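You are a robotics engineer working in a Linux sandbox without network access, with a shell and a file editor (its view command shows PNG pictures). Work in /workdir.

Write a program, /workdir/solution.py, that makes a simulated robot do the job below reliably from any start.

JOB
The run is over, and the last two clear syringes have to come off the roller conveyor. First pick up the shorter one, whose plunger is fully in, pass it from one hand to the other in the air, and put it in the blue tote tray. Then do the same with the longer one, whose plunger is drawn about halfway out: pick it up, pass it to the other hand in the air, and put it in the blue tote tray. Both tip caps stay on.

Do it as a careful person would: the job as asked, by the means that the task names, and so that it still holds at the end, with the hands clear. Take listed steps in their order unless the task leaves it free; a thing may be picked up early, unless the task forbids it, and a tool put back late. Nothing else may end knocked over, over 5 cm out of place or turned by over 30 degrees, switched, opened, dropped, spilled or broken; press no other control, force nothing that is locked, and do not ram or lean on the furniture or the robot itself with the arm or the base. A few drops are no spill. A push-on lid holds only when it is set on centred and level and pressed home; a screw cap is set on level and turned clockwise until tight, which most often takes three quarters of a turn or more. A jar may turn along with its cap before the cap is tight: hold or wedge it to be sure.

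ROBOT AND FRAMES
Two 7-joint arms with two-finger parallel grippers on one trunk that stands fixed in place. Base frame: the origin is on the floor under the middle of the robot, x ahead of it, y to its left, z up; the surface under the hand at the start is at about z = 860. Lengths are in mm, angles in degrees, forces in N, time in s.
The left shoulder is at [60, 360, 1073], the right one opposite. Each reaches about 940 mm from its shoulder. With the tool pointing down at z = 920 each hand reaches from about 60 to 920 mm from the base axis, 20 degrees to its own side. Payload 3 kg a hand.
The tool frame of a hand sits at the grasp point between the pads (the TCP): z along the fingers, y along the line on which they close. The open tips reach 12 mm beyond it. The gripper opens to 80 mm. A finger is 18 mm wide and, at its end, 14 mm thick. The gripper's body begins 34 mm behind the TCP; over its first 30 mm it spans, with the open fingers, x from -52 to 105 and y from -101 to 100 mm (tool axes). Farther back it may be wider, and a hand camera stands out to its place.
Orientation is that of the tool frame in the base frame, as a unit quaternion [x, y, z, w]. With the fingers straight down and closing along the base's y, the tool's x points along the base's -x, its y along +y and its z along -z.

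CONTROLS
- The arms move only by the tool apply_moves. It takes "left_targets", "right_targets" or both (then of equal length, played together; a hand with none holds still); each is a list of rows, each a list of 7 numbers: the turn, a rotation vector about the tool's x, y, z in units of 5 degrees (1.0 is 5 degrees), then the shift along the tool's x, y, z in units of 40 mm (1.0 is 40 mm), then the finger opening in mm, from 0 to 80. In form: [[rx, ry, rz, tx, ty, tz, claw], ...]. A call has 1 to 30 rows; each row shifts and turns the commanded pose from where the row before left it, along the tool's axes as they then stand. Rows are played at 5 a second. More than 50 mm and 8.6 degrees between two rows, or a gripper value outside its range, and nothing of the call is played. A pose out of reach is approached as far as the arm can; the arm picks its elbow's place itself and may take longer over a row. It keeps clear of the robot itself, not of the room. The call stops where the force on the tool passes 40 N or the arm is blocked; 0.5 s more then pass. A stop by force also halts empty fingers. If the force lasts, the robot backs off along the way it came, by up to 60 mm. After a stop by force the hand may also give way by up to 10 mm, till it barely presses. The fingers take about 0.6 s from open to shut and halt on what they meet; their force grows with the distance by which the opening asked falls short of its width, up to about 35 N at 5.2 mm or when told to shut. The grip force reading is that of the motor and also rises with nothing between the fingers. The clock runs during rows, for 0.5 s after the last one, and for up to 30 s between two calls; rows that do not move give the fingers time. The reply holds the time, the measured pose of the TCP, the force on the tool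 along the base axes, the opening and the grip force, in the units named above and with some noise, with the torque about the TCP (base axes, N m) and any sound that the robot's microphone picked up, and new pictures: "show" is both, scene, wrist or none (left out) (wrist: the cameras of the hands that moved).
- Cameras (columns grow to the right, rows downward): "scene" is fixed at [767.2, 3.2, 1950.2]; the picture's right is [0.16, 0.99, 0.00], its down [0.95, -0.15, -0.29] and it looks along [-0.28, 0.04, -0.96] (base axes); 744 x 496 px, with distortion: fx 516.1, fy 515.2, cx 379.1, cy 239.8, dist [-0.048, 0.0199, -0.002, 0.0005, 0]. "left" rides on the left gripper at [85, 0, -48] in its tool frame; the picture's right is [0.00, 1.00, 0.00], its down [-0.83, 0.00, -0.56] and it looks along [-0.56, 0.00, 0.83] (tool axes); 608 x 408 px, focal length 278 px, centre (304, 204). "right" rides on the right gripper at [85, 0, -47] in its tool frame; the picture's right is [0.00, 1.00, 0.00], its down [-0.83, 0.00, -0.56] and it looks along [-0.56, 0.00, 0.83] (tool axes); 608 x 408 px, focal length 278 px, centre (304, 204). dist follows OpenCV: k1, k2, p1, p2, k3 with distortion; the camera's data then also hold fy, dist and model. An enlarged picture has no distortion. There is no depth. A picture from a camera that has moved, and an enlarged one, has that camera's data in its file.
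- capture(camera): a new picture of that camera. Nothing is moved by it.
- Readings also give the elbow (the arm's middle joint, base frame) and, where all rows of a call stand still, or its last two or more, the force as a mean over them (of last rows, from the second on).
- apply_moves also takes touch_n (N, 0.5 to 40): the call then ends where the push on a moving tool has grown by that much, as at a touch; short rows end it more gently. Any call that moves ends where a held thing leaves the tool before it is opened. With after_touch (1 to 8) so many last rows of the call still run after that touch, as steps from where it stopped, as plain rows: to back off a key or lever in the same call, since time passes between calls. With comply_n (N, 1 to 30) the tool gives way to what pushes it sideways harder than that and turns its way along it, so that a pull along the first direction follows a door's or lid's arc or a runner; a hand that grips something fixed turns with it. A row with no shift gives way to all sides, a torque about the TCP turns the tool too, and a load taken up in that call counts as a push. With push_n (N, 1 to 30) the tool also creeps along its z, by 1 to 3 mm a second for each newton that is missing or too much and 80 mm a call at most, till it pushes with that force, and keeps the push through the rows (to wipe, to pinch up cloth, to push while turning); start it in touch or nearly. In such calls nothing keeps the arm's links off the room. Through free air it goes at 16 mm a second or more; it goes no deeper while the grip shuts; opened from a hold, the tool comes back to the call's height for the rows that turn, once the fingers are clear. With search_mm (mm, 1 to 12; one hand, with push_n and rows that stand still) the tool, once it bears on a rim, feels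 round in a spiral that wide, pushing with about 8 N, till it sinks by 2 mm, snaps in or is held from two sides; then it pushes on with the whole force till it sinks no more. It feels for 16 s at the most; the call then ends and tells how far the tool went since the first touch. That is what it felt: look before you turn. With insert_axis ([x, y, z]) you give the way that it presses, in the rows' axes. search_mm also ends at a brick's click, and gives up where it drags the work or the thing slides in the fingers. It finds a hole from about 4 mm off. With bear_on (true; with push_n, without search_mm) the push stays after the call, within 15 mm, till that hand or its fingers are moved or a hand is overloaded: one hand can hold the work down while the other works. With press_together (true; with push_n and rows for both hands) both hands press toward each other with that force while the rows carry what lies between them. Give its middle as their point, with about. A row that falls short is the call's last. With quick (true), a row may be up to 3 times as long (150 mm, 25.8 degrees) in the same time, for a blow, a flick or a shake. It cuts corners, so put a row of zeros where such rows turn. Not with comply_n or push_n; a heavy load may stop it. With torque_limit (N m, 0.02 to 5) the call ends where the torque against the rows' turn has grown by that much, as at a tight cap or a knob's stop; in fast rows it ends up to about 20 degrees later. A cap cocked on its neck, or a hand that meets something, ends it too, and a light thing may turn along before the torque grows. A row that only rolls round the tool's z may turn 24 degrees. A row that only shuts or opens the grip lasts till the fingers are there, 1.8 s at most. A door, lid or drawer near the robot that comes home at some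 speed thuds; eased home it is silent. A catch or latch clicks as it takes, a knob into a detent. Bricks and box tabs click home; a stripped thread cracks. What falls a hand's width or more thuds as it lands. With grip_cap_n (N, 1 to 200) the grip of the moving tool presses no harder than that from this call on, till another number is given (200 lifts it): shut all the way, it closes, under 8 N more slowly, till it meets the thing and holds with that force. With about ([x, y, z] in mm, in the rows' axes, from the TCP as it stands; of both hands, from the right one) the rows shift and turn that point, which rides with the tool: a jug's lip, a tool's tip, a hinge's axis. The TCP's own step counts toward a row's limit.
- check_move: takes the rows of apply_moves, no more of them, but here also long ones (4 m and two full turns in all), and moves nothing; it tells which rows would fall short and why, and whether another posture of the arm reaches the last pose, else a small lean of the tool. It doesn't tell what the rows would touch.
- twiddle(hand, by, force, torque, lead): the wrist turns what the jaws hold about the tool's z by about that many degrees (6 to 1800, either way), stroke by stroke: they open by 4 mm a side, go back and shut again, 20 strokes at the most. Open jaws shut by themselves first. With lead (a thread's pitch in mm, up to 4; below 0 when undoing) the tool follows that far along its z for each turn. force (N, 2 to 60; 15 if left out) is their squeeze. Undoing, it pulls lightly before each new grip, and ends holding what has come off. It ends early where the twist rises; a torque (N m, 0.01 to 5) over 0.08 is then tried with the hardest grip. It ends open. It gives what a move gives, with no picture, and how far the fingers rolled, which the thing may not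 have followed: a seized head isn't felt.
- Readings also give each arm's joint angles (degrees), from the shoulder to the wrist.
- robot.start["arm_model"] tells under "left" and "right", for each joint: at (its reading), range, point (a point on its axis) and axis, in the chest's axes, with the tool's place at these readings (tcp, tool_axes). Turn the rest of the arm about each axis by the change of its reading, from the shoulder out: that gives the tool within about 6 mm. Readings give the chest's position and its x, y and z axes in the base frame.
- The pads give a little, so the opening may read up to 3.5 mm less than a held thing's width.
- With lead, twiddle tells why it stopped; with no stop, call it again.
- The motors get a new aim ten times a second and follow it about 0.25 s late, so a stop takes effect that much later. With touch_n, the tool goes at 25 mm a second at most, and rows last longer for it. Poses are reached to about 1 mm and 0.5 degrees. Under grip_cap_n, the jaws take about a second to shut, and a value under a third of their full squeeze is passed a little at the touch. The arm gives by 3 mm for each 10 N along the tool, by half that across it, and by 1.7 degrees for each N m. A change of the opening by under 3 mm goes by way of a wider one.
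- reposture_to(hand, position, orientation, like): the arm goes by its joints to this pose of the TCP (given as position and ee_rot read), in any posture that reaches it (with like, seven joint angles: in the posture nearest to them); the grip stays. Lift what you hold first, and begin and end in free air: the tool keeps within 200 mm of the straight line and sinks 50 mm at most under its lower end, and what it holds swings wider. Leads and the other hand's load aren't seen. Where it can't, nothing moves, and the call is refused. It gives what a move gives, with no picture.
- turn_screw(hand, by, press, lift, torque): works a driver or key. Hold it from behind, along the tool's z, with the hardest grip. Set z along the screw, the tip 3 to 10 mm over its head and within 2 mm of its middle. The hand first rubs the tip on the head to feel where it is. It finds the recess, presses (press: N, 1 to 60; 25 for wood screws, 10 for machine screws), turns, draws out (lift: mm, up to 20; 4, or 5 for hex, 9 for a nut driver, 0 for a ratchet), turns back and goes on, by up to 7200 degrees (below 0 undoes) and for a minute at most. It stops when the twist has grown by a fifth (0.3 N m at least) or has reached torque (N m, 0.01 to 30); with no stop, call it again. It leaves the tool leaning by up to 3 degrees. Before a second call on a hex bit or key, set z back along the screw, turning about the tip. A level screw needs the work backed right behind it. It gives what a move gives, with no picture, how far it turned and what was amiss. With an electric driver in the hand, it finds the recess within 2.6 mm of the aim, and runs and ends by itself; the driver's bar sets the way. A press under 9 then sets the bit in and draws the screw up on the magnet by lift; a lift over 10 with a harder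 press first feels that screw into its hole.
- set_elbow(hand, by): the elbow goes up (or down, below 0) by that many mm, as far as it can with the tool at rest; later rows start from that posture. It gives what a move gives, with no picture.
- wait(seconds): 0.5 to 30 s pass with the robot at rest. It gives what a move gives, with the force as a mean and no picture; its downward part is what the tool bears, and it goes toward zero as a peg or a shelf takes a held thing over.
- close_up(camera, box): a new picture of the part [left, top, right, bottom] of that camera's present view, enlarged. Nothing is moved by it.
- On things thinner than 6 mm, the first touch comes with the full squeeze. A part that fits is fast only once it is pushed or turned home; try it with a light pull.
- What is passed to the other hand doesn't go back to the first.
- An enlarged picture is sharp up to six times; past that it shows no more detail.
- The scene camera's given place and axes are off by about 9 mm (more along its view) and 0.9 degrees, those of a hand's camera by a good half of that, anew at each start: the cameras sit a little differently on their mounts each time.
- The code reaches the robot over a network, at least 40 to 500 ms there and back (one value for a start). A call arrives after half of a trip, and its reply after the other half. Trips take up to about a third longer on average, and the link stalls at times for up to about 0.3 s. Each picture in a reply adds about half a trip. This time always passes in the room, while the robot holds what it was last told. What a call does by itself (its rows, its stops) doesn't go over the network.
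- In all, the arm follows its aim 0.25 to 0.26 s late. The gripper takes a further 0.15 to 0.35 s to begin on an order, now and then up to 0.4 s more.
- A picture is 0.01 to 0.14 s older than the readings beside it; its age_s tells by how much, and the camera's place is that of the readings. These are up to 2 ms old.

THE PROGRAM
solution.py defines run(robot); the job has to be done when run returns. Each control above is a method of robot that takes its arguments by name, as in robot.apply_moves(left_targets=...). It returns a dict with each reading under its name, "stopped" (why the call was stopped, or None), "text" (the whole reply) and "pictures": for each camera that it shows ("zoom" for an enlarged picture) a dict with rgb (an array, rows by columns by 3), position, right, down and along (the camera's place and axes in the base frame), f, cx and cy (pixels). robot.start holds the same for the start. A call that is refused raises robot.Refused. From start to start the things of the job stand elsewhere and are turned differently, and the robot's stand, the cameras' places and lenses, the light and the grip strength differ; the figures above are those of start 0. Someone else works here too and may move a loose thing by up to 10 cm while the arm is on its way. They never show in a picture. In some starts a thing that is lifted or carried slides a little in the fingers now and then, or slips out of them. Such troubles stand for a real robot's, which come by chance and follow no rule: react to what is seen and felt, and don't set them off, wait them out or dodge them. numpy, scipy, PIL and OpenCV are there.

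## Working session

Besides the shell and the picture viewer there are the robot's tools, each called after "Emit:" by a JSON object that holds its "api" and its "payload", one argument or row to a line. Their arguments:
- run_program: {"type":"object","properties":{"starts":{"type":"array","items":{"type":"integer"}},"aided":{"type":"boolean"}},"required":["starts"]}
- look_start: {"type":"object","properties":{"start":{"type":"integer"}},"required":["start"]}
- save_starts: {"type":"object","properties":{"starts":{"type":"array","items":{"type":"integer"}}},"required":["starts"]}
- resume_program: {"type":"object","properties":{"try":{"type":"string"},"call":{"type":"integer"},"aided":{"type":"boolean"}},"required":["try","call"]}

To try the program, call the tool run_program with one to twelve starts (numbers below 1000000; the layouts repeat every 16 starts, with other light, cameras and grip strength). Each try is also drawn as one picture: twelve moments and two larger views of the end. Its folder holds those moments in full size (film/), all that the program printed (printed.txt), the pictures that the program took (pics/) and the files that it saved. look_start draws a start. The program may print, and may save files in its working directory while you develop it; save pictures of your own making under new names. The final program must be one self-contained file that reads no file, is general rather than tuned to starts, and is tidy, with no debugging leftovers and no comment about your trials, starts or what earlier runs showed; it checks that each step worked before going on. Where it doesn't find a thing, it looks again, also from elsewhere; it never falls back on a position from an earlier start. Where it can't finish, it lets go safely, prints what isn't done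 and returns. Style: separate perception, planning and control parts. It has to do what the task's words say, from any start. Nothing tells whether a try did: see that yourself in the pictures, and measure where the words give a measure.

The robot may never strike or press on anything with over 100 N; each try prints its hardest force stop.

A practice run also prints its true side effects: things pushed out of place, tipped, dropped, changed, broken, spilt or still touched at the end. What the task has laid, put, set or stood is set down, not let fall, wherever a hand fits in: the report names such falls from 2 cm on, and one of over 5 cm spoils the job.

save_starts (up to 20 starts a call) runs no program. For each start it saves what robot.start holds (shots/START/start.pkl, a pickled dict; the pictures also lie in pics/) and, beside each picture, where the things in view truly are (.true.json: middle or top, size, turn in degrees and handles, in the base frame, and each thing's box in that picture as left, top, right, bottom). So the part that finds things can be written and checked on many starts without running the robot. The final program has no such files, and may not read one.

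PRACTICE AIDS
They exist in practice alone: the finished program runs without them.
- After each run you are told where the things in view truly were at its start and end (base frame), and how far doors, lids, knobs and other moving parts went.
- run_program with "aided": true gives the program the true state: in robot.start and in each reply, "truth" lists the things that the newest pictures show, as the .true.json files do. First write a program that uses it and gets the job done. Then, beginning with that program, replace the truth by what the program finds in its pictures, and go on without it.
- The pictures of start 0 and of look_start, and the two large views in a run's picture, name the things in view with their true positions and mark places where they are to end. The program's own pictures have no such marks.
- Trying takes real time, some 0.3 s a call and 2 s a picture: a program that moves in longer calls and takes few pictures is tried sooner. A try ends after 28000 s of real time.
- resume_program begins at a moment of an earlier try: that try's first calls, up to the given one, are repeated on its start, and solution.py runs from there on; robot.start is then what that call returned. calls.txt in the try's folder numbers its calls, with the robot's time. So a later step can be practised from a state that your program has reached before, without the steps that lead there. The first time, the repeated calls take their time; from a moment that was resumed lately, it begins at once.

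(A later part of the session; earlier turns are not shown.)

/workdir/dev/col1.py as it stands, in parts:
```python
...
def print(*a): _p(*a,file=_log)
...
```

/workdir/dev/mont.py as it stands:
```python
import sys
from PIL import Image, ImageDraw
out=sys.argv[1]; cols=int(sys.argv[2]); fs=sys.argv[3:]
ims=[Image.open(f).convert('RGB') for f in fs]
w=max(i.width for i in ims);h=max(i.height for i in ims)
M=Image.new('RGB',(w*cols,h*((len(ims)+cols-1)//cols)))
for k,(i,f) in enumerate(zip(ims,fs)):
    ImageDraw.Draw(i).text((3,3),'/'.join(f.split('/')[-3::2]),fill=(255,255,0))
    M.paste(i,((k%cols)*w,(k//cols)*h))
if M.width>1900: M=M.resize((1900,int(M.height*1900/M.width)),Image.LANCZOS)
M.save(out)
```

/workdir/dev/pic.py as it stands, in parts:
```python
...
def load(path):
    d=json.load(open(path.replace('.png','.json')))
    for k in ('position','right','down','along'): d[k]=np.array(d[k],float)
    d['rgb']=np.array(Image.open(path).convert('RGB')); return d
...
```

Emit:
{"api": "run_program", "payload": {
  "starts": [0,3,6,7,9,13],
  "aided": true
}}

```text
start 0: the program ran to its end; ended at 34 s after 24 calls; force stops 0; side effects: none; picture: runs/009_start0/film.png
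truly, at the start (base frame, mm): syringe middle [735.0, -281.0, 890.0], turned 45.0 degrees; blue tote tray middle [479.0, 257.0, 883.0], turned 58.0 degrees; syringe middle [623.0, -394.0, 890.0], turned -135.0 degrees; batch card middle [658.0, 162.0, 860.0], turned 139.0 degrees; tip cap middle [688.0, -234.0, 891.0], turned 45.0 degrees; conveyor emergency stop middle [786.0, 232.0, 951.0], slid to 0.0 (shut 0.0, open 8.0); speed dial middle [844.0, 193.0, 933.0], turned to 50.0 degrees (shut 0.0, open 100.0); syringe plunger middle [750.0, -296.0, 890.0], slid to -0.0 (shut 0.0, open 66.0); tip cap middle [577.0, -347.0, 890.0], turned -135.0 degrees
truly, at the end (base frame, mm): syringe middle [735.0, -281.0, 890.0], turned 45.0 degrees; blue tote tray middle [479.0, 257.0, 883.0], turned 58.0 degrees; syringe middle [623.0, -394.0, 890.0], turned -135.0 degrees; tip cap middle [577.0, -347.0, 890.0], turned -135.0 degrees; roller chain middle [606.0, -399.0, 879.0], slid to -0.0 (shut -4.0, open 36.0); kitchen scale middle [711.0, 385.0, 869.0], turned 135.0 degrees; conveyor emergency stop middle [786.0, 232.0, 951.0], slid to 0.0 (shut 0.0, open 8.0); syringe plunger middle [663.0, -433.0, 890.0], slid to 35.0 (shut 0.0, open 66.0); batch card middle [658.0, 162.0, 860.0], turned 139.0 degrees; kitchen scale tare button middle [733.0, 485.0, 879.0], slid to -0.0 (shut 0.0, open 2.0); tip cap middle [688.0, -234.0, 891.0], turned 45.0 degrees; line main switch middle [851.0, 297.0, 932.0], turned to 90.0 degrees (shut 0.0, open 90.0); speed dial middle [844.0, 193.0, 933.0], turned to 50.0 degrees (shut 0.0, open 100.0); syringe plunger middle [750.0, -296.0, 890.0], slid to -0.0 (shut 0.0, open 66.0)
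truly, parts that move: conveyor emergency stop slides from 0 (shut) to 8 (open) mm: 0 at the start, 0 to 0 on the way, 0 at the end; speed dial turns from 0 (shut) to 100 (open) degrees: 50 at the start, 50 to 50 on the way, 50 at the end; syringe plunger slides from 0 (shut) to 66 (open) mm: -0 at the start, -0 to 35 on the way, -0 at the end; roller chain slides from -4 (shut) to 36 (open) mm: -0 at the start, -0 to -0 on the way, -0 at the end; kitchen scale tare button slides from 0 (shut) to 2 (open) mm: -0 at the start, -0 to -0 on the way, -0 at the end; line main switch turns from 0 (shut) to 90 (open) degrees: 90 at the start, 90 to 90 on the way, 90 at the end

start 3: the program ran to its end; ended at 38 s after 24 calls; force stops 0; side effects: none; picture: runs/009_start3/film.png
truly, at the start (base frame, mm): syringe middle [699.0, -387.0, 890.0], turned 45.0 degrees; blue tote tray middle [520.0, -18.0, 883.0], turned -38.0 degrees; syringe middle [588.0, -500.0, 890.0], turned -135.0 degrees; tip cap middle [653.0, -340.0, 891.0], turned 45.0 degrees; conveyor emergency stop middle [751.0, 126.0, 951.0], slid to 0.0 (shut 0.0, open 8.0); kitchen scale middle [675.0, 279.0, 869.0], turned 135.0 degrees; tip cap middle [541.0, -453.0, 890.0], turned -135.0 degrees; syringe plunger middle [714.0, -402.0, 890.0], slid to -0.0 (shut 0.0, open 66.0); line main switch middle [816.0, 191.0, 932.0], turned to 90.0 degrees (shut 0.0, open 90.0); speed dial middle [808.0, 87.0, 933.0], turned to 50.0 degrees (shut 0.0, open 100.0); kitchen scale tare button middle [697.0, 379.0, 879.0], slid to -0.0 (shut 0.0, open 2.0); roller chain middle [571.0, -505.0, 879.0], slid to -0.0 (shut -4.0, open 36.0); counter zero button middle [857.0, 158.0, 929.0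], slid to -0.0 (shut 0.0, open 4.0); batch card middle [711.0, 11.0, 860.0], turned 139.0 degrees; syringe plunger middle [628.0, -540.0, 890.0], slid to 35.0 (shut 0.0, open 66.0); jog button middle [887.0, 129.0, 929.0], slid to -0.0 (shut 0.0, open 4.0)
truly, at the end (base frame, mm): syringe middle [699.0, -387.0, 890.0], turned 45.0 degrees; blue tote tray middle [520.0, -18.0, 883.0], turned -38.0 degrees; syringe middle [588.0, -500.0, 890.0], turned -135.0 degrees; tip cap middle [541.0, -453.0, 890.0], turned -135.0 degrees; kitchen scale middle [675.0, 279.0, 869.0], turned 135.0 degrees; kitchen scale tare button middle [697.0, 379.0, 879.0], slid to -0.0 (shut 0.0, open 2.0); roller chain middle [571.0, -505.0, 879.0], slid to -0.0 (shut -4.0, open 36.0); tip cap middle [653.0, -340.0, 891.0], turned 45.0 degrees; syringe plunger middle [628.0, -540.0, 890.0], slid to 35.0 (shut 0.0, open 66.0); conveyor emergency stop middle [751.0, 126.0, 951.0], slid to 0.0 (shut 0.0, open 8.0); syringe plunger middle [714.0, -402.0, 890.0], slid to -0.0 (shut 0.0, open 66.0); line main switch middle [816.0, 191.0, 932.0], turned to 90.0 degrees (shut 0.0, open 90.0)
truly, parts that move: conveyor emergency stop slides from 0 (shut) to 8 (open) mm: 0 at the start, 0 to 0 on the way, 0 at the end; syringe plunger slides from 0 (shut) to 66 (open) mm: -0 at the start, -0 to 35 on the way, -0 at the end; line main switch turns from 0 (shut) to 90 (open) degrees: 90 at the start, 90 to 90 on the way, 90 at the end; speed dial turns from 0 (shut) to 100 (open) degrees: 50 at the start, 50 to 50 on the way, 50 at the end; kitchen scale tare button slides from 0 (shut) to 2 (open) mm: -0 at the start, -0 to -0 on the way, -0 at the end; roller chain slides from -4 (shut) to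 36 (open) mm: -0 at the start, -0 to -0 on the way, -0 at the end; counter zero button slides from 0 (shut) to 4 (open) mm: -0 at the start, -0 to -0 on the way, -0 at the end; jog button slides from 0 (shut) to 4 (open) mm: -0 at the start, -0 to -0 on the way, -0 at the end

start 6: the program ran to its end; ended at 37 s after 24 calls; force stops 0; side effects: none; picture: runs/009_start6/film.png
truly, at the start (base frame, mm): syringe middle [321.0, -668.0, 890.0], turned 0.0 degrees; blue tote tray middle [443.0, -262.0, 883.0], turned -119.0 degrees; syringe middle [163.0, -669.0, 890.0], turned -180.0 degrees; tip cap middle [321.0, -602.0, 891.0], turned 0.0 degrees; syringe plunger middle [321.0, -689.0, 890.0], slid to -0.0 (shut 0.0, open 66.0); tip cap middle [162.0, -603.0, 890.0], turned -180.0 degrees; batch card middle [580.0, -263.0, 860.0], turned 94.0 degrees; conveyor emergency stop middle [720.0, -342.0, 951.0], slid to 0.0 (shut 0.0, open 8.0); speed dial middle [733.0, -410.0, 933.0], turned to 50.0 degrees (shut 0.0, open 100.0); roller chain middle [147.0, -660.0, 879.0], slid to -0.0 (shut -4.0, open 36.0)
truly, at the end (base frame, mm): syringe middle [321.0, -668.0, 890.0], turned 0.0 degrees; blue tote tray middle [443.0, -262.0, 883.0], turned -119.0 degrees; syringe middle [163.0, -669.0, 890.0], turned -180.0 degrees; conveyor emergency stop middle [720.0, -342.0, 951.0], slid to 0.0 (shut 0.0, open 8.0); batch card middle [580.0, -263.0, 860.0], turned 94.0 degrees; speed dial middle [733.0, -410.0, 933.0], turned to 50.0 degrees (shut 0.0, open 100.0); tip cap middle [321.0, -602.0, 891.0], turned 0.0 degrees; syringe plunger middle [321.0, -689.0, 890.0], slid to -0.0 (shut 0.0, open 66.0)
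truly, parts that move: syringe plunger slides from 0 (shut) to 66 (open) mm: -0 at the start, -0 to 35 on the way, -0 at the end; conveyor emergency stop slides from 0 (shut) to 8 (open) mm: 0 at the start, 0 to 0 on the way, 0 at the end; speed dial turns from 0 (shut) to 100 (open) degrees: 50 at the start, 50 to 50 on the way, 50 at the end; roller chain slides from -4 (shut) to 36 (open) mm: -0 at the start, -0 to -0 on the way, -0 at the end; line main switch turns from 0 (shut) to 90 (open) degrees: 90 at the start, 90 to 90 on the way, 90 at the end; counter zero button slides from 0 (shut) to 4 (open) mm: -0 at the start, -0 to -0 on the way, -0 at the end; kitchen scale tare button slides from 0 (shut) to 2 (open) mm: -0 at the start, -0 to -0 on the way, -0 at the end; jog button slides from 0 (shut) to 4 (open) mm: -0 at the start, -0 to -0 on the way, -0 at the end

start 7: the program ran to its end; ended at 41 s after 24 calls; force stops 0; side effects: none; picture: runs/009_start7/film.png
truly, at the start (base frame, mm): syringe middle [664.0, -281.0, 890.0], turned 45.0 degrees; blue tote tray middle [529.0, 78.0, 883.0], turned 39.0 degrees; syringe middle [553.0, -394.0, 890.0], turned -135.0 degrees; conveyor emergency stop middle [716.0, 232.0, 951.0], slid to 0.0 (shut 0.0, open 8.0); kitchen scale middle [640.0, 385.0, 869.0], turned 135.0 degrees; kitchen scale tare button middle [662.0, 485.0, 879.0], slid to -0.0 (shut 0.0, open 2.0); line main switch middle [781.0, 297.0, 932.0], turned to 90.0 degrees (shut 0.0, open 90.0); tip cap middle [617.0, -234.0, 891.0], turned 45.0 degrees; batch card middle [576.0, 174.0, 860.0], turned 139.0 degrees; speed dial middle [773.0, 193.0, 933.0], turned to 50.0 degrees (shut 0.0, open 100.0);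 counter zero button middle [822.0, 264.0, 929.0], slid to -0.0 (shut 0.0, open 4.0); tip cap middle [506.0, -347.0, 890.0], turned -135.0 degrees; syringe plunger middle [679.0, -296.0, 890.0], slid to -0.0 (shut 0.0, open 66.0); jog button middle [851.0, 235.0, 929.0], slid to -0.0 (shut 0.0, open 4.0); roller chain middle [535.0, -399.0, 879.0], slid to -0.0 (shut -4.0, open 36.0); conveyor stop button middle [881.0, 205.0, 929.0], slid to -0.0 (shut 0.0, open 4.0)
truly, at the end (base frame, mm): syringe middle [664.0, -281.0, 890.0], turned 45.0 degrees; blue tote tray middle [529.0, 78.0, 883.0], turned 39.0 degrees; syringe middle [553.0, -394.0, 890.0], turned -135.0 degrees; tip cap middle [506.0, -347.0, 890.0], turned -135.0 degrees; conveyor emergency stop middle [716.0, 232.0, 951.0], slid to 0.0 (shut 0.0, open 8.0); roller chain middle [535.0, -399.0, 879.0], slid to -0.0 (shut -4.0, open 36.0); kitchen scale middle [640.0, 385.0, 869.0], turned 135.0 degrees; syringe plunger middle [592.0, -433.0, 890.0], slid to 35.0 (shut 0.0, open 66.0); batch card middle [576.0, 174.0, 860.0], turned 139.0 degrees; kitchen scale tare button middle [662.0, 485.0, 879.0], slid to -0.0 (shut 0.0, open 2.0); line main switch middle [781.0, 297.0, 932.0], turned to 90.0 degrees (shut 0.0, open 90.0); speed dial middle [773.0, 193.0, 933.0], turned to 50.0 degrees (shut 0.0, open 100.0); tip cap middle [617.0, -234.0, 891.0], turned 45.0 degrees; syringe plunger middle [679.0, -296.0, 890.0], slid to -0.0 (shut 0.0, open 66.0)
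truly, parts that move: conveyor emergency stop slides from 0 (shut) to 8 (open) mm: 0 at the start, 0 to 0 on the way, 0 at the end; kitchen scale tare button slides from 0 (shut) to 2 (open) mm: -0 at the start, -0 to -0 on the way, -0 at the end; line main switch turns from 0 (shut) to 90 (open) degrees: 90 at the start, 90 to 90 on the way, 90 at the end; speed dial turns from 0 (shut) to 100 (open) degrees: 50 at the start, 50 to 50 on the way, 50 at the end; counter zero button slides from 0 (shut) to 4 (open) mm: -0 at the start, -0 to -0 on the way, -0 at the end; syringe plunger slides from 0 (shut) to 66 (open) mm: -0 at the start, -0 to 35 on the way, -0 at the end; jog button slides from 0 (shut) to 4 (open) mm: -0 at the start, -0 to -0 on the way, -0 at the end; roller chain slides from -4 (shut) to 36 (open) mm: -0 at the start, -0 to -0 on the way, -0 at the end

start 9: the program ran to its end; ended at 41 s after 24 calls; force stops 0; side effects: none; picture: runs/009_start9/film.png
truly, at the start (base frame, mm): syringe middle [770.0, -316.0, 890.0], turned 45.0 degrees; blue tote tray middle [554.0, 79.0, 883.0], turned 149.0 degrees; syringe middle [659.0, -429.0, 890.0], turned -135.0 degrees; tip cap middle [723.0, -269.0, 891.0], turned 45.0 degrees; tip cap middle [612.0, -383.0, 890.0], turned -135.0 degrees; syringe plunger middle [785.0, -331.0, 890.0], slid to -0.0 (shut 0.0, open 66.0); batch card middle [644.0, 176.0, 860.0], turned 139.0 degrees; roller chain middle [641.0, -434.0, 879.0], slid to -0.0 (shut -4.0, open 36.0); kitchen scale middle [746.0, 350.0, 869.0], turned 135.0 degrees; syringe plunger middle [698.0, -469.0, 890.0], slid to 35.0 (shut 0.0, open 66.0); kitchen scale tare button middle [768.0, 450.0, 879.0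], slid to -0.0 (shut 0.0, open 2.0); conveyor emergency stop middle [822.0, 197.0, 951.0], slid to 0.0 (shut 0.0, open 8.0)
truly, at the end (base frame, mm): syringe middle [770.0, -316.0, 890.0], turned 45.0 degrees; blue tote tray middle [554.0, 79.0, 883.0], turned 149.0 degrees; syringe middle [659.0, -429.0, 890.0], turned -135.0 degrees; tip cap middle [612.0, -383.0, 890.0], turned -135.0 degrees; roller chain middle [641.0, -434.0, 879.0], slid to -0.0 (shut -4.0, open 36.0); batch card middle [644.0, 176.0, 860.0], turned 139.0 degrees; kitchen scale middle [746.0, 350.0, 869.0], turned 135.0 degrees; syringe plunger middle [698.0, -469.0, 890.0], slid to 35.0 (shut 0.0, open 66.0); conveyor emergency stop middle [822.0, 197.0, 951.0], slid to 0.0 (shut 0.0, open 8.0); kitchen scale tare button middle [768.0, 450.0, 879.0], slid to -0.0 (shut 0.0, open 2.0); tip cap middle [723.0, -269.0, 891.0], turned 45.0 degrees
truly, parts that move: syringe plunger slides from 0 (shut) to 66 (open) mm: -0 at the start, -0 to 35 on the way, 35 at the end; roller chain slides from -4 (shut) to 36 (open) mm: -0 at the start, -0 to -0 on the way, -0 at the end; kitchen scale tare button slides from 0 (shut) to 2 (open) mm: -0 at the start, -0 to -0 on the way, -0 at the end; conveyor emergency stop slides from 0 (shut) to 8 (open) mm: 0 at the start, 0 to 0 on the way, 0 at the end

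start 13: the program ran to its end; ended at 30 s after 24 calls; force stops 0; side effects: none; picture: runs/009_start13/film.png
truly, at the start (base frame, mm): syringe middle [699.0, -316.0, 890.0], turned 45.0 degrees; blue tote tray middle [610.0, -56.0, 883.0], turned 128.0 degrees; syringe middle [588.0, -429.0, 890.0], turned -135.0 degrees; conveyor emergency stop middle [751.0, 197.0, 951.0], slid to 0.0 (shut 0.0, open 8.0); tip cap middle [541.0, -383.0, 890.0], turned -135.0 degrees; kitchen scale middle [675.0, 350.0, 869.0], turned 135.0 degrees; speed dial middle [808.0, 158.0, 933.0], turned to 50.0 degrees (shut 0.0, open 100.0); tip cap middle [653.0, -269.0, 891.0], turned 45.0 degrees; batch card middle [713.0, 83.0, 860.0], turned 139.0 degrees; roller chain middle [571.0, -434.0, 879.0], slid to -0.0 (shut -4.0, open 36.0); line main switch middle [816.0, 262.0, 932.0], turned to 90.0 degrees (shut 0.0, open 90.0); syringe plunger middle [628.0, -469.0, 890.0], slid to 35.0 (shut 0.0, open 66.0); counter zero button middle [857.0, 229.0, 929.0], slid to -0.0 (shut 0.0, open 4.0); syringe plunger middle [714.0, -331.0, 890.0], slid to -0.0 (shut 0.0, open 66.0); kitchen scale tare button middle [697.0, 450.0, 879.0], slid to -0.0 (shut 0.0, open 2.0); jog button middle [887.0, 199.0, 929.0], slid to -0.0 (shut 0.0, open 4.0)
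truly, at the end (base frame, mm): syringe middle [699.0, -316.0, 890.0], turned 45.0 degrees; blue tote tray middle [610.0, -56.0, 883.0], turned 128.0 degrees; syringe middle [588.0, -429.0, 890.0], turned -135.0 degrees; tip cap middle [541.0, -383.0, 890.0], turned -135.0 degrees; roller chain middle [571.0, -434.0, 879.0], slid to -0.0 (shut -4.0, open 36.0); kitchen scale middle [675.0, 350.0, 869.0], turned 135.0 degrees; conveyor emergency stop middle [751.0, 197.0, 951.0], slid to 0.0 (shut 0.0, open 8.0); syringe plunger middle [628.0, -469.0, 890.0], slid to 35.0 (shut 0.0, open 66.0); kitchen scale tare button middle [697.0, 450.0, 879.0], slid to -0.0 (shut 0.0, open 2.0); tip cap middle [653.0, -269.0, 891.0], turned 45.0 degrees; line main switch middle [816.0, 262.0, 932.0], turned to 90.0 degrees (shut 0.0, open 90.0); syringe plunger middle [714.0, -331.0, 890.0], slid to -0.0 (shut 0.0, open 66.0); speed dial middle [808.0, 158.0, 933.0], turned to 50.0 degrees (shut 0.0, open 100.0); batch card middle [713.0, 83.0, 860.0], turned 139.0 degrees
truly, parts that move: conveyor emergency stop slides from 0 (shut) to 8 (open) mm: 0 at the start, 0 to 0 on the way, 0 at the end; speed dial turns from 0 (shut) to 100 (open) degrees: 50 at the start, 50 to 50 on the way, 50 at the end; roller chain slides from -4 (shut) to 36 (open) mm: -0 at the start, -0 to -0 on the way, -0 at the end; line main switch turns from 0 (shut) to 90 (open) degrees: 90 at the start, 90 to 90 on the way, 90 at the end; syringe plunger slides from 0 (shut) to 66 (open) mm: 35 at the start, -0 to 35 on the way, -0 at the end; counter zero button slides from 0 (shut) to 4 (open) mm: -0 at the start, -0 to -0 on the way, -0 at the end; kitchen scale tare button slides from 0 (shut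) to 2 (open) mm: -0 at the start, -0 to -0 on the way, -0 at the end; jog button slides from 0 (shut) to 4 (open) mm: -0 at the start, -0 to -0 on the way, -0 at the end
```

```bash
cd /workdir; cut -c1-420 runs/009_start0/log.txt | tail -32; ls runs/009_start0 runs/009_start0/pics | tr '\n' ' '
```

```text
right err [ 0.9  0.3 -1. ] [-0.03 -0.23  0.11] None [15.6, 20.8, -2.4, 73.6, 7.6, 112.6, 14.5] gap 34.6 elbow [245.6, -309.3, 1341.8] t 14.5
left err [ 0.7  0.5 -0.4] [-0.    0.26  0.05] None [-6.6, -14.5, 1.7, 119.3, 19.1, 87.9, -9.7] gap 57.3 elbow [62.0, 359.2, 1399.4] t 17.0
right err [ 0.5 -1.1 -0.7] [ 0.02  0.11 -0.15] None [23.6, 11.5, -1.9, 87.7, -14.2, 97.8, 23.5] gap 57.3 elbow [194.2, -305.5, 1363.4] t 17.0
left err [-0.8  0.4 -0.3] [ 0.25 -0.19 -0.11] None [-5.4, -14.1, 15.3, 118.2, -13.9, 88.7, 12.9] gap 18.3 elbow [63.6, 338.5, 1397.7] t 20.8
right err [-0.1  1.1  0. ] [ 0.34 -0.25  0.23] None [14.1, 3.7, -4.8, 99.8, 21.2, 83.9, 4.2] gap 18.5 elbow [163.4, -341.1, 1384.7] t 20.8
{'stopped': None, 'text': 'right hand would fall short: row 1 (row 1: the arm is stretched; short by 625.0 mm and 0.0 degrees; no clear posture reaches the last pose from here)', 'right hand would fall short': 'row 1 (row 1: the arm is stretched; short by 625.0 mm and 0.0 degrees; no clear posture reaches the last pose from here)', 'truth': [{'name': 'syringe', 'centre': [735.0, -281.0, 890.0], 'size': [27.0, 27.0, 1
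{'stopped': None, 'text': 'every row is in reach', 'every row is in reach': '', 'truth': [{'name': 'syringe', 'centre': [735.0, -281.0, 890.0], 'size': [27.0, 27.0, 118.0], 'yaw': 45.0, 'tilt': 90, 'foot_top_z': [872.0, 909.0]}, {'name': 'blue tote tray', 'centre': [479.0, 257.0, 883.0], 'size': [190.0, 270.0, 45.0], 'yaw': 58.0, 'tilt': 0, 'foot_top_z': [860.0, 905.0]}, {'name': 'syringe', 'centre': [623.0, -394.0, 
right err [-0.14  1.34 -0.8 ] [ 0.13  0.32 -0.08] None [19.0, 25.1, -14.0, 91.5, 6.7, 64.4, 48.2] gap 34.4 0.1 [0.3, 0.2, -0.4] t 25.5
right err [ 0.84 -0.84  0.4 ] [-0.11  0.04 -0.23] None [15.8, 35.3, -12.9, 91.3, 9.2, 54.4, 44.7] gap 34.4 0.0 [0.4, 0.4, 0.8] t 26.8
right err [-0.84  0.84  0.7 ] [-0.19 -0.17  0.43] None [18.9, 24.6, -13.8, 92.2, 6.3, 63.6, 49.0] gap 34.4 0.1 [0.7, -0.4, -0.5] t 28.1
right err [ 1.26  0.04 -0.2 ] [-0.11  0.04 -0.44] None [14.7, 4.9, -18.0, 119.8, 2.0, 55.5, 40.2] gap 34.4 0.1 [0.7, -0.1, 0.1] t 29.6
right err [-0.46 -1.24  0.  ] [-0.11  0.04  0.18] None [11.7, 17.6, -17.1, 120.2, 7.6, 43.2, 35.0] gap 34.4 0.0 [-0.6, 0.6, 0.0] t 30.8
right err [0.66 1.04 0.2 ] [ 0.27 -0.24  0.18] None [14.6, 4.7, -17.6, 120.0, 1.2, 55.6, 41.6] gap 34.4 0.0 [0.5, -0.2, -0.7] t 32.1
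clock: 34.1
left_position: [499.5, 329.9, 1169.9]
left_ee_rot: [-0.016, 0.982, 0.171, -0.084]
left_contact_force: [-0.6, 0.0, -0.2]
left_moment: [0.0, -0.01, 0.03]
left_finger_gap: 18.3
left_grasp_force: 0.0
left_joint angles: [-5.3, -14.0, 15.3, 118.0, -13.9, 88.8, 12.9]
left_elbow: [62.1, 337.8, 1398.7]
right_position: [450.0, -400.1, 1200.0]
right_ee_rot: [-0.001, 1.0, 0.002, 0.002]
right_contact_force: [0.0, 0.1, -0.2]
right_moment: [-0.01, 0.0, 0.01]
right_finger_gap: 34.4
right_grasp_force: 0.0
right_joint angles: [-9.2, -30.4, 2.6, 129.7, 1.5, 80.6, -7.4]
right_elbow: [-25.3, -343.1, 1389.4]
chest position: [-0.1, 0.1, 1073.0]
chest axes: [[1.0, -0.0001, -0.0001], [0.0001, 1.0, 0.0], [0.0001, 0.0, 1.0]]
runs/009_start0: cal0.pkl cal1.pkl cal2.pkl cal3.pkl cal4.pkl cal5.pkl cal6.pkl calls.txt film film.png hover0.pkl hover1.pkl log.txt near0.pkl near1.pkl pics printed.txt solution.py  runs/009_start0/pics: 000_left.json 000_left.png 000_right.json 000_right.png 000_scene.json 000_scene.png 002_left.json 002_left.png 002_right.json 002_right.png 004_left.json 004_left.png 004_right.json 004_right.png 007_left.json 007_left.png 007_right.json 007_right.png 010_left.json 010_left.png 010_right.json 010_right.png 012_left.json 012_left.png 012_right.json 012_right.png 015_left.json 015_left.png 015_right.json 015_right.png 017_left.json 017_left.png 017_right.json 017_right.png 019_zoom.json 019_zoom.png 022_right.json 022_right.png 023_right.json 023_right.png 026_right.json 026_right.png 027_right.json 027_right.png 
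```

```bash
cd /workdir; cat > dev/handeye.py <<'E'
import pickle,sys,numpy as np,cv2,itertools
from scipy.spatial.transform import Rotation as Rot
from scipy.optimize import least_squares
np.set_printoptions(precision=2,suppress=True,linewidth=160)
def solve(run,h):
    V=[]
    sift=cv2.SIFT_create(contrastThreshold=0.02)
    for i in range(7):
        r=pickle.load(open(f'{run}/cal{i}.pkl','rb')); c=r['pictures'][h]
        g=cv2.cvtColor(c['rgb'],cv2.COLOR_RGB2GRAY); g2=cv2.resize(g,None,fx=2,fy=2,interpolation=cv2.INTER_CUBIC)
        m=np.full(g2.shape,255,np.uint8); m[560:]=0
        k,d=sift.detectAndCompute(g2,m)
        px=(np.array([q.pt for q in k])-0.25)/2-0.25
        V.append(dict(p=np.array(r[h+'_position']),R=Rot.from_quat(r[h+'_ee_rot']).as_matrix(),c=c,px=px,d=d))
    c=V[0]['c']; t0=V[0]['R'].T@(np.array(c['position'])-V[0]['p']); C0=V[0]['R'].T@np.c_[c['right'],c['down'],c['along']]
    M=[]
    for i,j in itertools.combinations(range(1,7),2):
        for a,b in cv2.BFMatcher().knnMatch(V[i]['d'],V[j]['d'],k=2):
            if a.distance<.7*b.distance: M.append((i,j,*V[i]['px'][a.queryIdx],*V[j]['px'][a.trainIdx]))
    M=np.array(M); I,J=M[:,0].astype(int),M[:,1].astype(int)
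    P=np.array([v['c']['position'] for v in V]); C=np.array([np.c_[v['c']['right'],v['c']['down'],v['c']['along']] for v in V])
    def res(x):
        dR=Rot.from_rotvec(np.radians(x[3:6])).as_matrix()
        o=P+C@x[:3]; A=C@dR; f=c['f']
        a=np.einsum('nij,nj->ni',A[I],np.c_[(M[:,2]-c['cx']+.5)/f,(M[:,3]-c['cy']+.5)/f,np.ones(len(M))])
        b=np.einsum('nij,nj->ni',A[J],np.c_[(M[:,4]-c['cx']+.5)/f,(M[:,5]-c['cy']+.5)/f,np.ones(len(M))])
        e=o[J]-o[I]; n=np.cross(e,a); n/=np.linalg.norm(n,axis=1)[:,None]
        return f*np.einsum('ni,ni->n',n,b)/np.linalg.norm(b,axis=1)
    x=np.zeros(6)
    for s in (5,2,.5): o=least_squares(res,x,loss='cauchy',f_scale=s); x=o.x
    r=res(x); cov=np.linalg.inv(o.jac.T@o.jac)*.09
    t=t0+C0@x[:3]; Ct=C0@Rot.from_rotvec(np.radians(x[3:])).as_matrix()
    print(run,h,len(M),'med',np.median(abs(r)).round(2),'given',t0,'dx',x,'sd',np.sqrt(np.diag(cov)),'true',t)
    return t,Ct
out={}
for s in (0,3,6,7,9,13):
    for h in ('left','right'): out[s,h]=solve(f'runs/009_start{s}',h)
pickle.dump(out,open('dev/he.pkl','wb'))
E
python dev/handeye.py
```

```text
runs/009_start0 left 696 med 0.6 given [ 85.9  -1.  -47.8] dx [ -0.34   2.52 -12.33  -0.02  -0.36   0.06] sd [0.27 3.16 8.13 0.04 0.03 0.02] true [ 90.74  -1.34 -59.42]
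runs/009_start0 right 1926 med 1.33 given [ 84.4   0.  -47.1] dx [ 13.78  -3.24 -31.9    0.33  -1.8   -0.29] sd [0.94 3.32 8.39 0.03 0.02 0.01] true [105.    13.8  -71.66]
runs/009_start3 left 542 med 1.07 given [ 86.9   0.3 -49.2] dx [ 4.99  2.24  7.46 -0.55 -0.34 -0.02] sd [0.3  1.5  2.73 0.06 0.03 0.02] true [ 80.85   5.29 -44.29]
runs/009_start3 right 1307 med 1.16 given [ 85.9  -0.5 -48.9] dx [ 5.55  8.18 13.92  1.25 -2.09  0.43] sd [0.36 1.54 3.36 0.03 0.03 0.02] true [ 71.31   5.05 -41.98]
runs/009_start6 left 1384 med 1.07 given [ 84.8  -0.6 -49. ] dx [-2.16e+07 -1.37e+08 -2.76e+08  1.46e-01  1.87e-01 -2.19e-01] sd [1.48e+11 9.36e+11 1.88e+12 3.28e-02 1.12e-02 1.11e-02] true [ 2.69e+08 -2.15e+07 -1.51e+08]
runs/009_start6 right 476 med 1.73 given [ 86.4   0.3 -49. ] dx [ 9.56 30.07 57.93  0.28 -3.8  -0.16] sd [0.39 0.62 1.3  0.06 0.03 0.03] true [ 28.94   9.85 -18.04]
runs/009_start7 left 669 med 0.3 given [ 85.4  -0.7 -49. ] dx [-1.8   0.73 -5.55  0.83 -0.39  0.18] sd [0.27 1.51 3.5  0.04 0.04 0.02] true [ 87.93  -2.51 -54.  ]
runs/009_start7 right 1644 med 0.82 given [ 86.1   0.5 -49.1] dx [ 7.85 13.6  27.22  0.14 -1.24 -0.45] sd [0.28 0.95 1.84 0.04 0.03 0.02] true [ 59.51   8.35 -34.3 ]
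runs/009_start9 left 706 med 0.43 given [ 85.4   0.9 -48.8] dx [ 0.93  0.08 -8.79  0.14 -0.72  0.1 ] sd [0.15 1.9  3.86 0.05 0.02 0.02] true [ 90.28   1.83 -56.11]
runs/009_start9 right 1505 med 2.01 given [ 86.1  -0.5 -49. ] dx [ 7.98 20.88 35.85  0.79 -2.31  0.19] sd [0.2  0.62 1.33 0.03 0.02 0.02] true [ 48.65   7.43 -31.12]
runs/009_start13 left 750 med 0.22 given [ 86.    1.2 -49.4] dx [ 0.72  4.15 13.55  0.03 -0.11 -0.23] sd [0.2  1.62 3.21 0.04 0.03 0.02] true [ 74.96   1.9  -40.52]
runs/009_start13 right 2067 med 1.67 given [ 86.   -0.6 -49.3] dx [ 14.5   -7.09 -26.38   0.4   -1.98  -0.48] sd [ 1.26  4.52 10.43  0.03  0.02  0.02] true [106.68  13.92 -67.13]
```

```bash
cd /workdir; python dev/mont.py /tmp/m.png 3 runs/009_start{0,3,6,7,9,13}/pics/*_zoom.png
```

```text
(no output)
```

View /tmp/m.png

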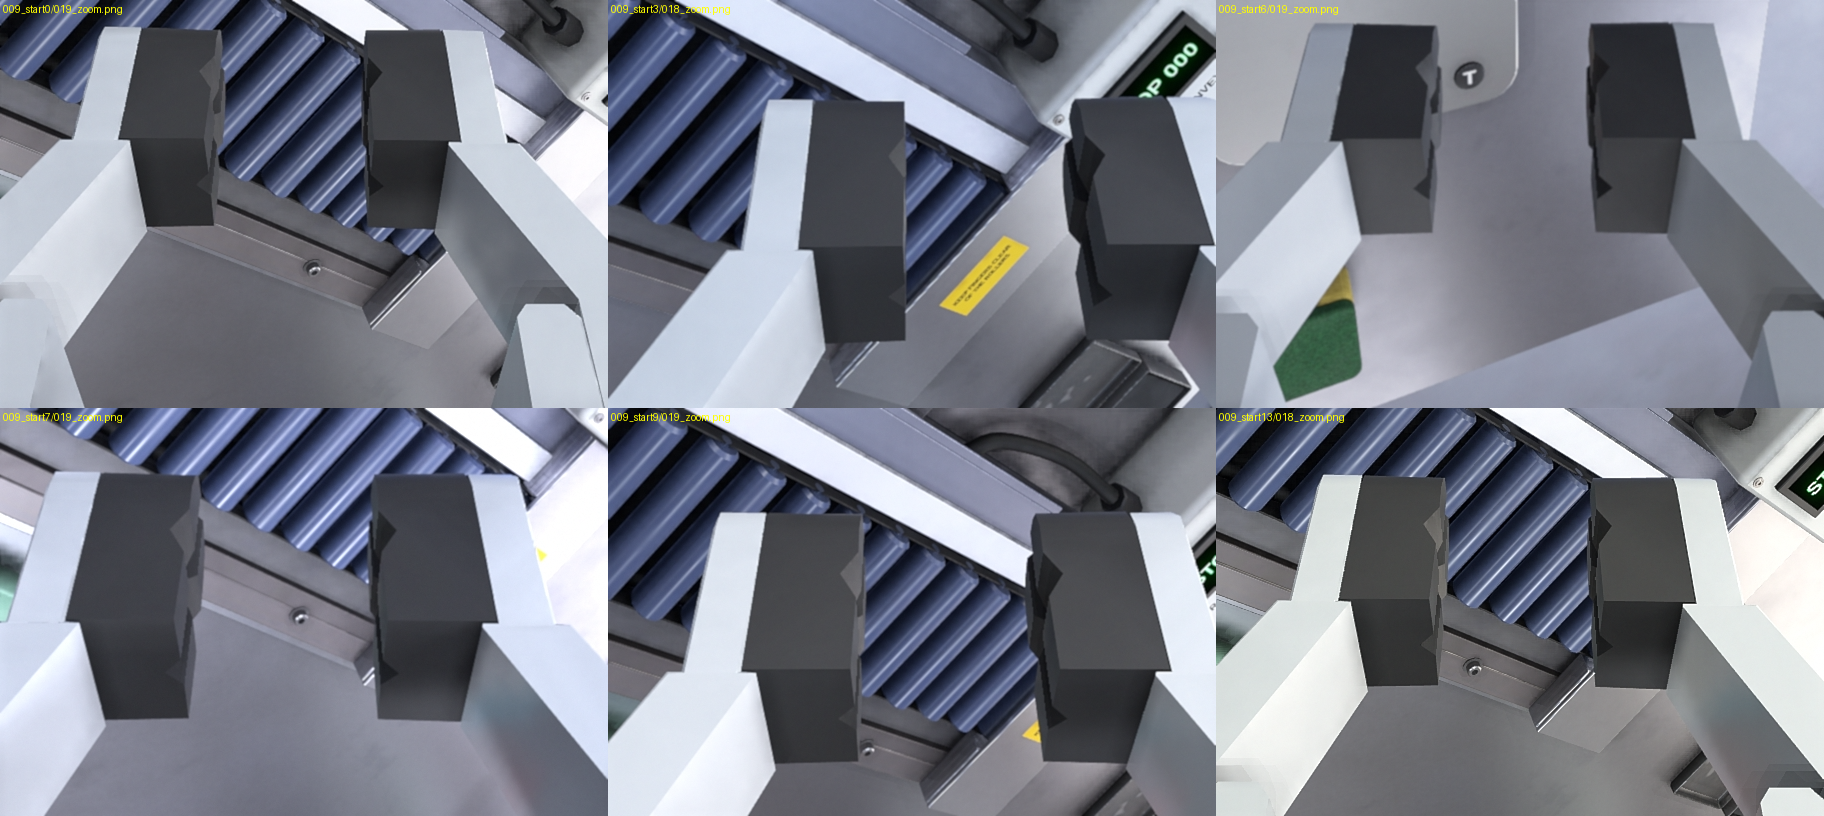

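```bash
cd /workdir; cat > dev/fing.py <<'E'
import pickle,sys,numpy as np,cv2
from scipy.spatial.transform import Rotation as Rot
from scipy.optimize import minimize
from scipy.ndimage import map_coordinates
np.set_printoptions(precision=2,suppress=True,linewidth=160)
def view(r,h):
    c=r['pictures'][h]; p=np.array(r[h+'_position']); R=Rot.from_quat(r[h+'_ee_rot']).as_matrix()
    g=np.log(c['rgb'].astype(np.float32).mean(2)+12)
    return dict(t=R.T@(np.array(c['position'])-p),C=R.T@np.c_[c['right'],c['down'],c['along']],gap=r[h+'_finger_gap'],g=g,f=c['f'],cx=c['cx'],cy=c['cy'],rgb=c['rgb'],blur={s:cv2.GaussianBlur(g,(0,0),s) for s in (2.5,.8)})
def edges(m,gap):
    xf,zt,zk,a1,a2,xb,a0=m
    P=[];N=[];W=[]
    for s in (-1,1):
        def seg(a,b,n,k,w):
            for t in np.linspace(.08,.92,k):
                q=np.array(a)*(1-t)+np.array(b)*t; P.append([q[0],s*(gap/2+q[1]),q[2]]); N.append([n[0],s*n[1],n[2]]); W.append(w)
        seg((xf,a1,zt),(xf,a1,zk),(0,1,0),10,1)
        seg((xf,a2,zk),(xb,a2,zk),(0,1,0),8,1)
        seg((xf,a0+1,zt),(xf,a1,zt),(0,0,1),5,.6)
        seg((xb,a0+1,zk),(xb,a2,zk),(-1,0,0),5,.6)
    return np.array(P),np.array(N,float),np.array(W)
def px(v,x,P):
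    C=v['C']@Rot.from_rotvec(np.radians(x[3:])).as_matrix()
    q=(P-v['t']-x[:3])@C
    return q[:,:2]/q[:,2:]*v['f']+[v['cx']-.5,v['cy']-.5]
def score(v,x,m,s,E=None):
    P,N,W=E or edges(m,v['gap']); a=px(v,x,P); n=px(v,x,P+N*.1)-a; n*=s/np.linalg.norm(n,axis=1)[:,None]
    G=v['blur'][s]; d=map_coordinates(G,(a+n).T[::-1],order=1,mode='nearest')-map_coordinates(G,(a-n).T[::-1],order=1,mode='nearest')
    return (W*np.tanh(d/.8)).sum()/W.sum()
def fit(vs,m,x0=None):
    Es=[edges(m,v['gap']) for v in vs]
    def cost(x,s): return -np.mean([score(v,x,m,s,E) for v,E in zip(vs,Es)])+.002*((x[3:]/.5)**2).sum()
    if x0 is None:
        C=vs[0]['C']
        c=[np.r_[C@[a,b,d],0,0,0] for a in range(-10,11,2) for b in range(-10,11,2) for d in range(-18,19,3)]
        c.sort(key=lambda x:cost(x,2.5)); best=[]
        for x in c[:4]:
            o=minimize(cost,x,args=(2.5,),method='Powell',options=dict(xtol=.05,ftol=1e-3)); best.append((o.fun,o.x))
        x0=min(best,key=lambda b:b[0])[1]
    o=minimize(cost,x0,args=(.8,),method='BFGS',options=dict(eps=.02,gtol=1e-3))
    return o.x,-o.fun
if __name__=='__main__':
    sets={}
    for s in (0,3,6,7,9,13):
        for h in ('left','right'): sets[s,h]=[view(pickle.load(open(f'runs/009_start{s}/cal{i}.pkl','rb')),h) for i in (0,1,5,6)]
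    m=np.array([9,12,-6,9.5,8.5,-9,0.5])
    X={k:fit(v[1:2],m)[0] for k,v in sets.items()}
    for it in range(5):
        def cm(q):
            mm=np.r_[9,12,q[0],q[1],q[2],q[3],.5]
            return -np.mean([score(v,X[k],mm,2.5 if it<2 else .8) for k,vs in sets.items() for v in vs])
        o=minimize(cm,m[2:6],method='BFGS',options=dict(eps=.02,gtol=1e-3)); m[2:6]=o.x; print(m,o.fun)
        for k,v in sets.items(): X[k]=fit(v,m,X[k])[0]
    for k,v in sets.items(): print(k,X[k],[round(score(u,X[k],m,.8),2) for u in v])
    print(np.mean(list(X.values()),0))
    pickle.dump((m,X),open('dev/fing.pkl','wb'))
    T=[]
    for k in list(sets)[:6]:
        row=[]
        for v in sets[k][:2]:
            im=cv2.resize(v['rgb'],None,fx=2,fy=2,interpolation=cv2.INTER_CUBIC)
            for p in px(v,X[k],edges(m,v['gap'])[0]): cv2.circle(im,tuple(np.round(p*2+.5).astype(int)),1,(255,0,0),-1)
            row.append(im[540:,200:1000])
        T.append(np.hstack(row))
    cv2.imwrite('/tmp/m.png',np.vstack(T[:4])[...,::-1])
E
time python dev/fing.py
```

```text
[ 9.   12.   -6.85  9.59  8.16 -6.78  0.5 ] -0.4906962422987742
[ 9.   12.   -6.88  9.61  8.17 -6.78  0.5 ] -0.49781077139446345
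[ 9.   12.   -7.04  9.6   7.94 -6.86  0.5 ] -0.4137676228060198
[ 9.   12.   -7.04  9.6   7.94 -6.86  0.5 ] -0.4164019716419614
[ 9.   12.   -7.04  9.6   7.94 -6.86  0.5 ] -0.4164059557399519
(0, 'left') [  6.35  -1.42 -13.87  -0.3   -0.06  -0.15] [np.float64(0.41), np.float64(0.49), np.float64(0.4), np.float64(0.48)]
(0, 'right') [  8.2    1.61 -14.23  -0.08  -0.3   -0.46] [np.float64(0.44), np.float64(0.49), np.float64(0.36), np.float64(0.46)]
(3, 'left') [-5.07  3.97  3.14 -0.37 -0.12 -0.36] [np.float64(0.35), np.float64(0.43), np.float64(0.35), np.float64(0.44)]
(3, 'right') [-0.66 -8.8   3.28 -0.09  0.5   0.07] [np.float64(0.34), np.float64(0.42), np.float64(0.37), np.float64(0.36)]
(6, 'left') [ 1.14 -1.94  2.46 -0.55 -0.11 -0.24] [np.float64(0.47), np.float64(0.56), np.float64(0.49), np.float64(0.43)]
(6, 'right') [ 1.66  0.45 -8.36 -0.4  -0.05  0.07] [np.float64(0.35), np.float64(0.36), np.float64(0.34), np.float64(0.33)]
(7, 'left') [ 2.19 -1.01 -1.09 -0.48 -0.46 -0.11] [np.float64(0.37), np.float64(0.42), np.float64(0.38), np.float64(0.4)]
(7, 'right') [-5.5   1.3   3.03 -0.16 -0.05 -0.44] [np.float64(0.34), np.float64(0.36), np.float64(0.26), np.float64(0.45)]
(9, 'left') [ 5.12 -2.67 -6.65 -0.4  -0.16 -0.33] [np.float64(0.45), np.float64(0.54), np.float64(0.38), np.float64(0.53)]
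(9, 'right') [-2.9  -4.43  5.3  -0.17  0.4  -0.44] [np.float64(0.35), np.float64(0.46), np.float64(0.38), np.float64(0.45)]
(13, 'left') [ 0.73 -0.05  2.85 -0.51 -0.35 -0.31] [np.float64(0.39), np.float64(0.45), np.float64(0.36), np.float64(0.5)]
(13, 'right') [ 6.63  0.58 -5.54 -0.46 -0.12 -0.63] [np.float64(0.44), np.float64(0.48), np.float64(0.45), np.float64(0.51)]
[ 1.49 -1.03 -2.47 -0.33 -0.07 -0.28]
real	1m13.914s
user	1m13.666s
sys	0m0.364s
```

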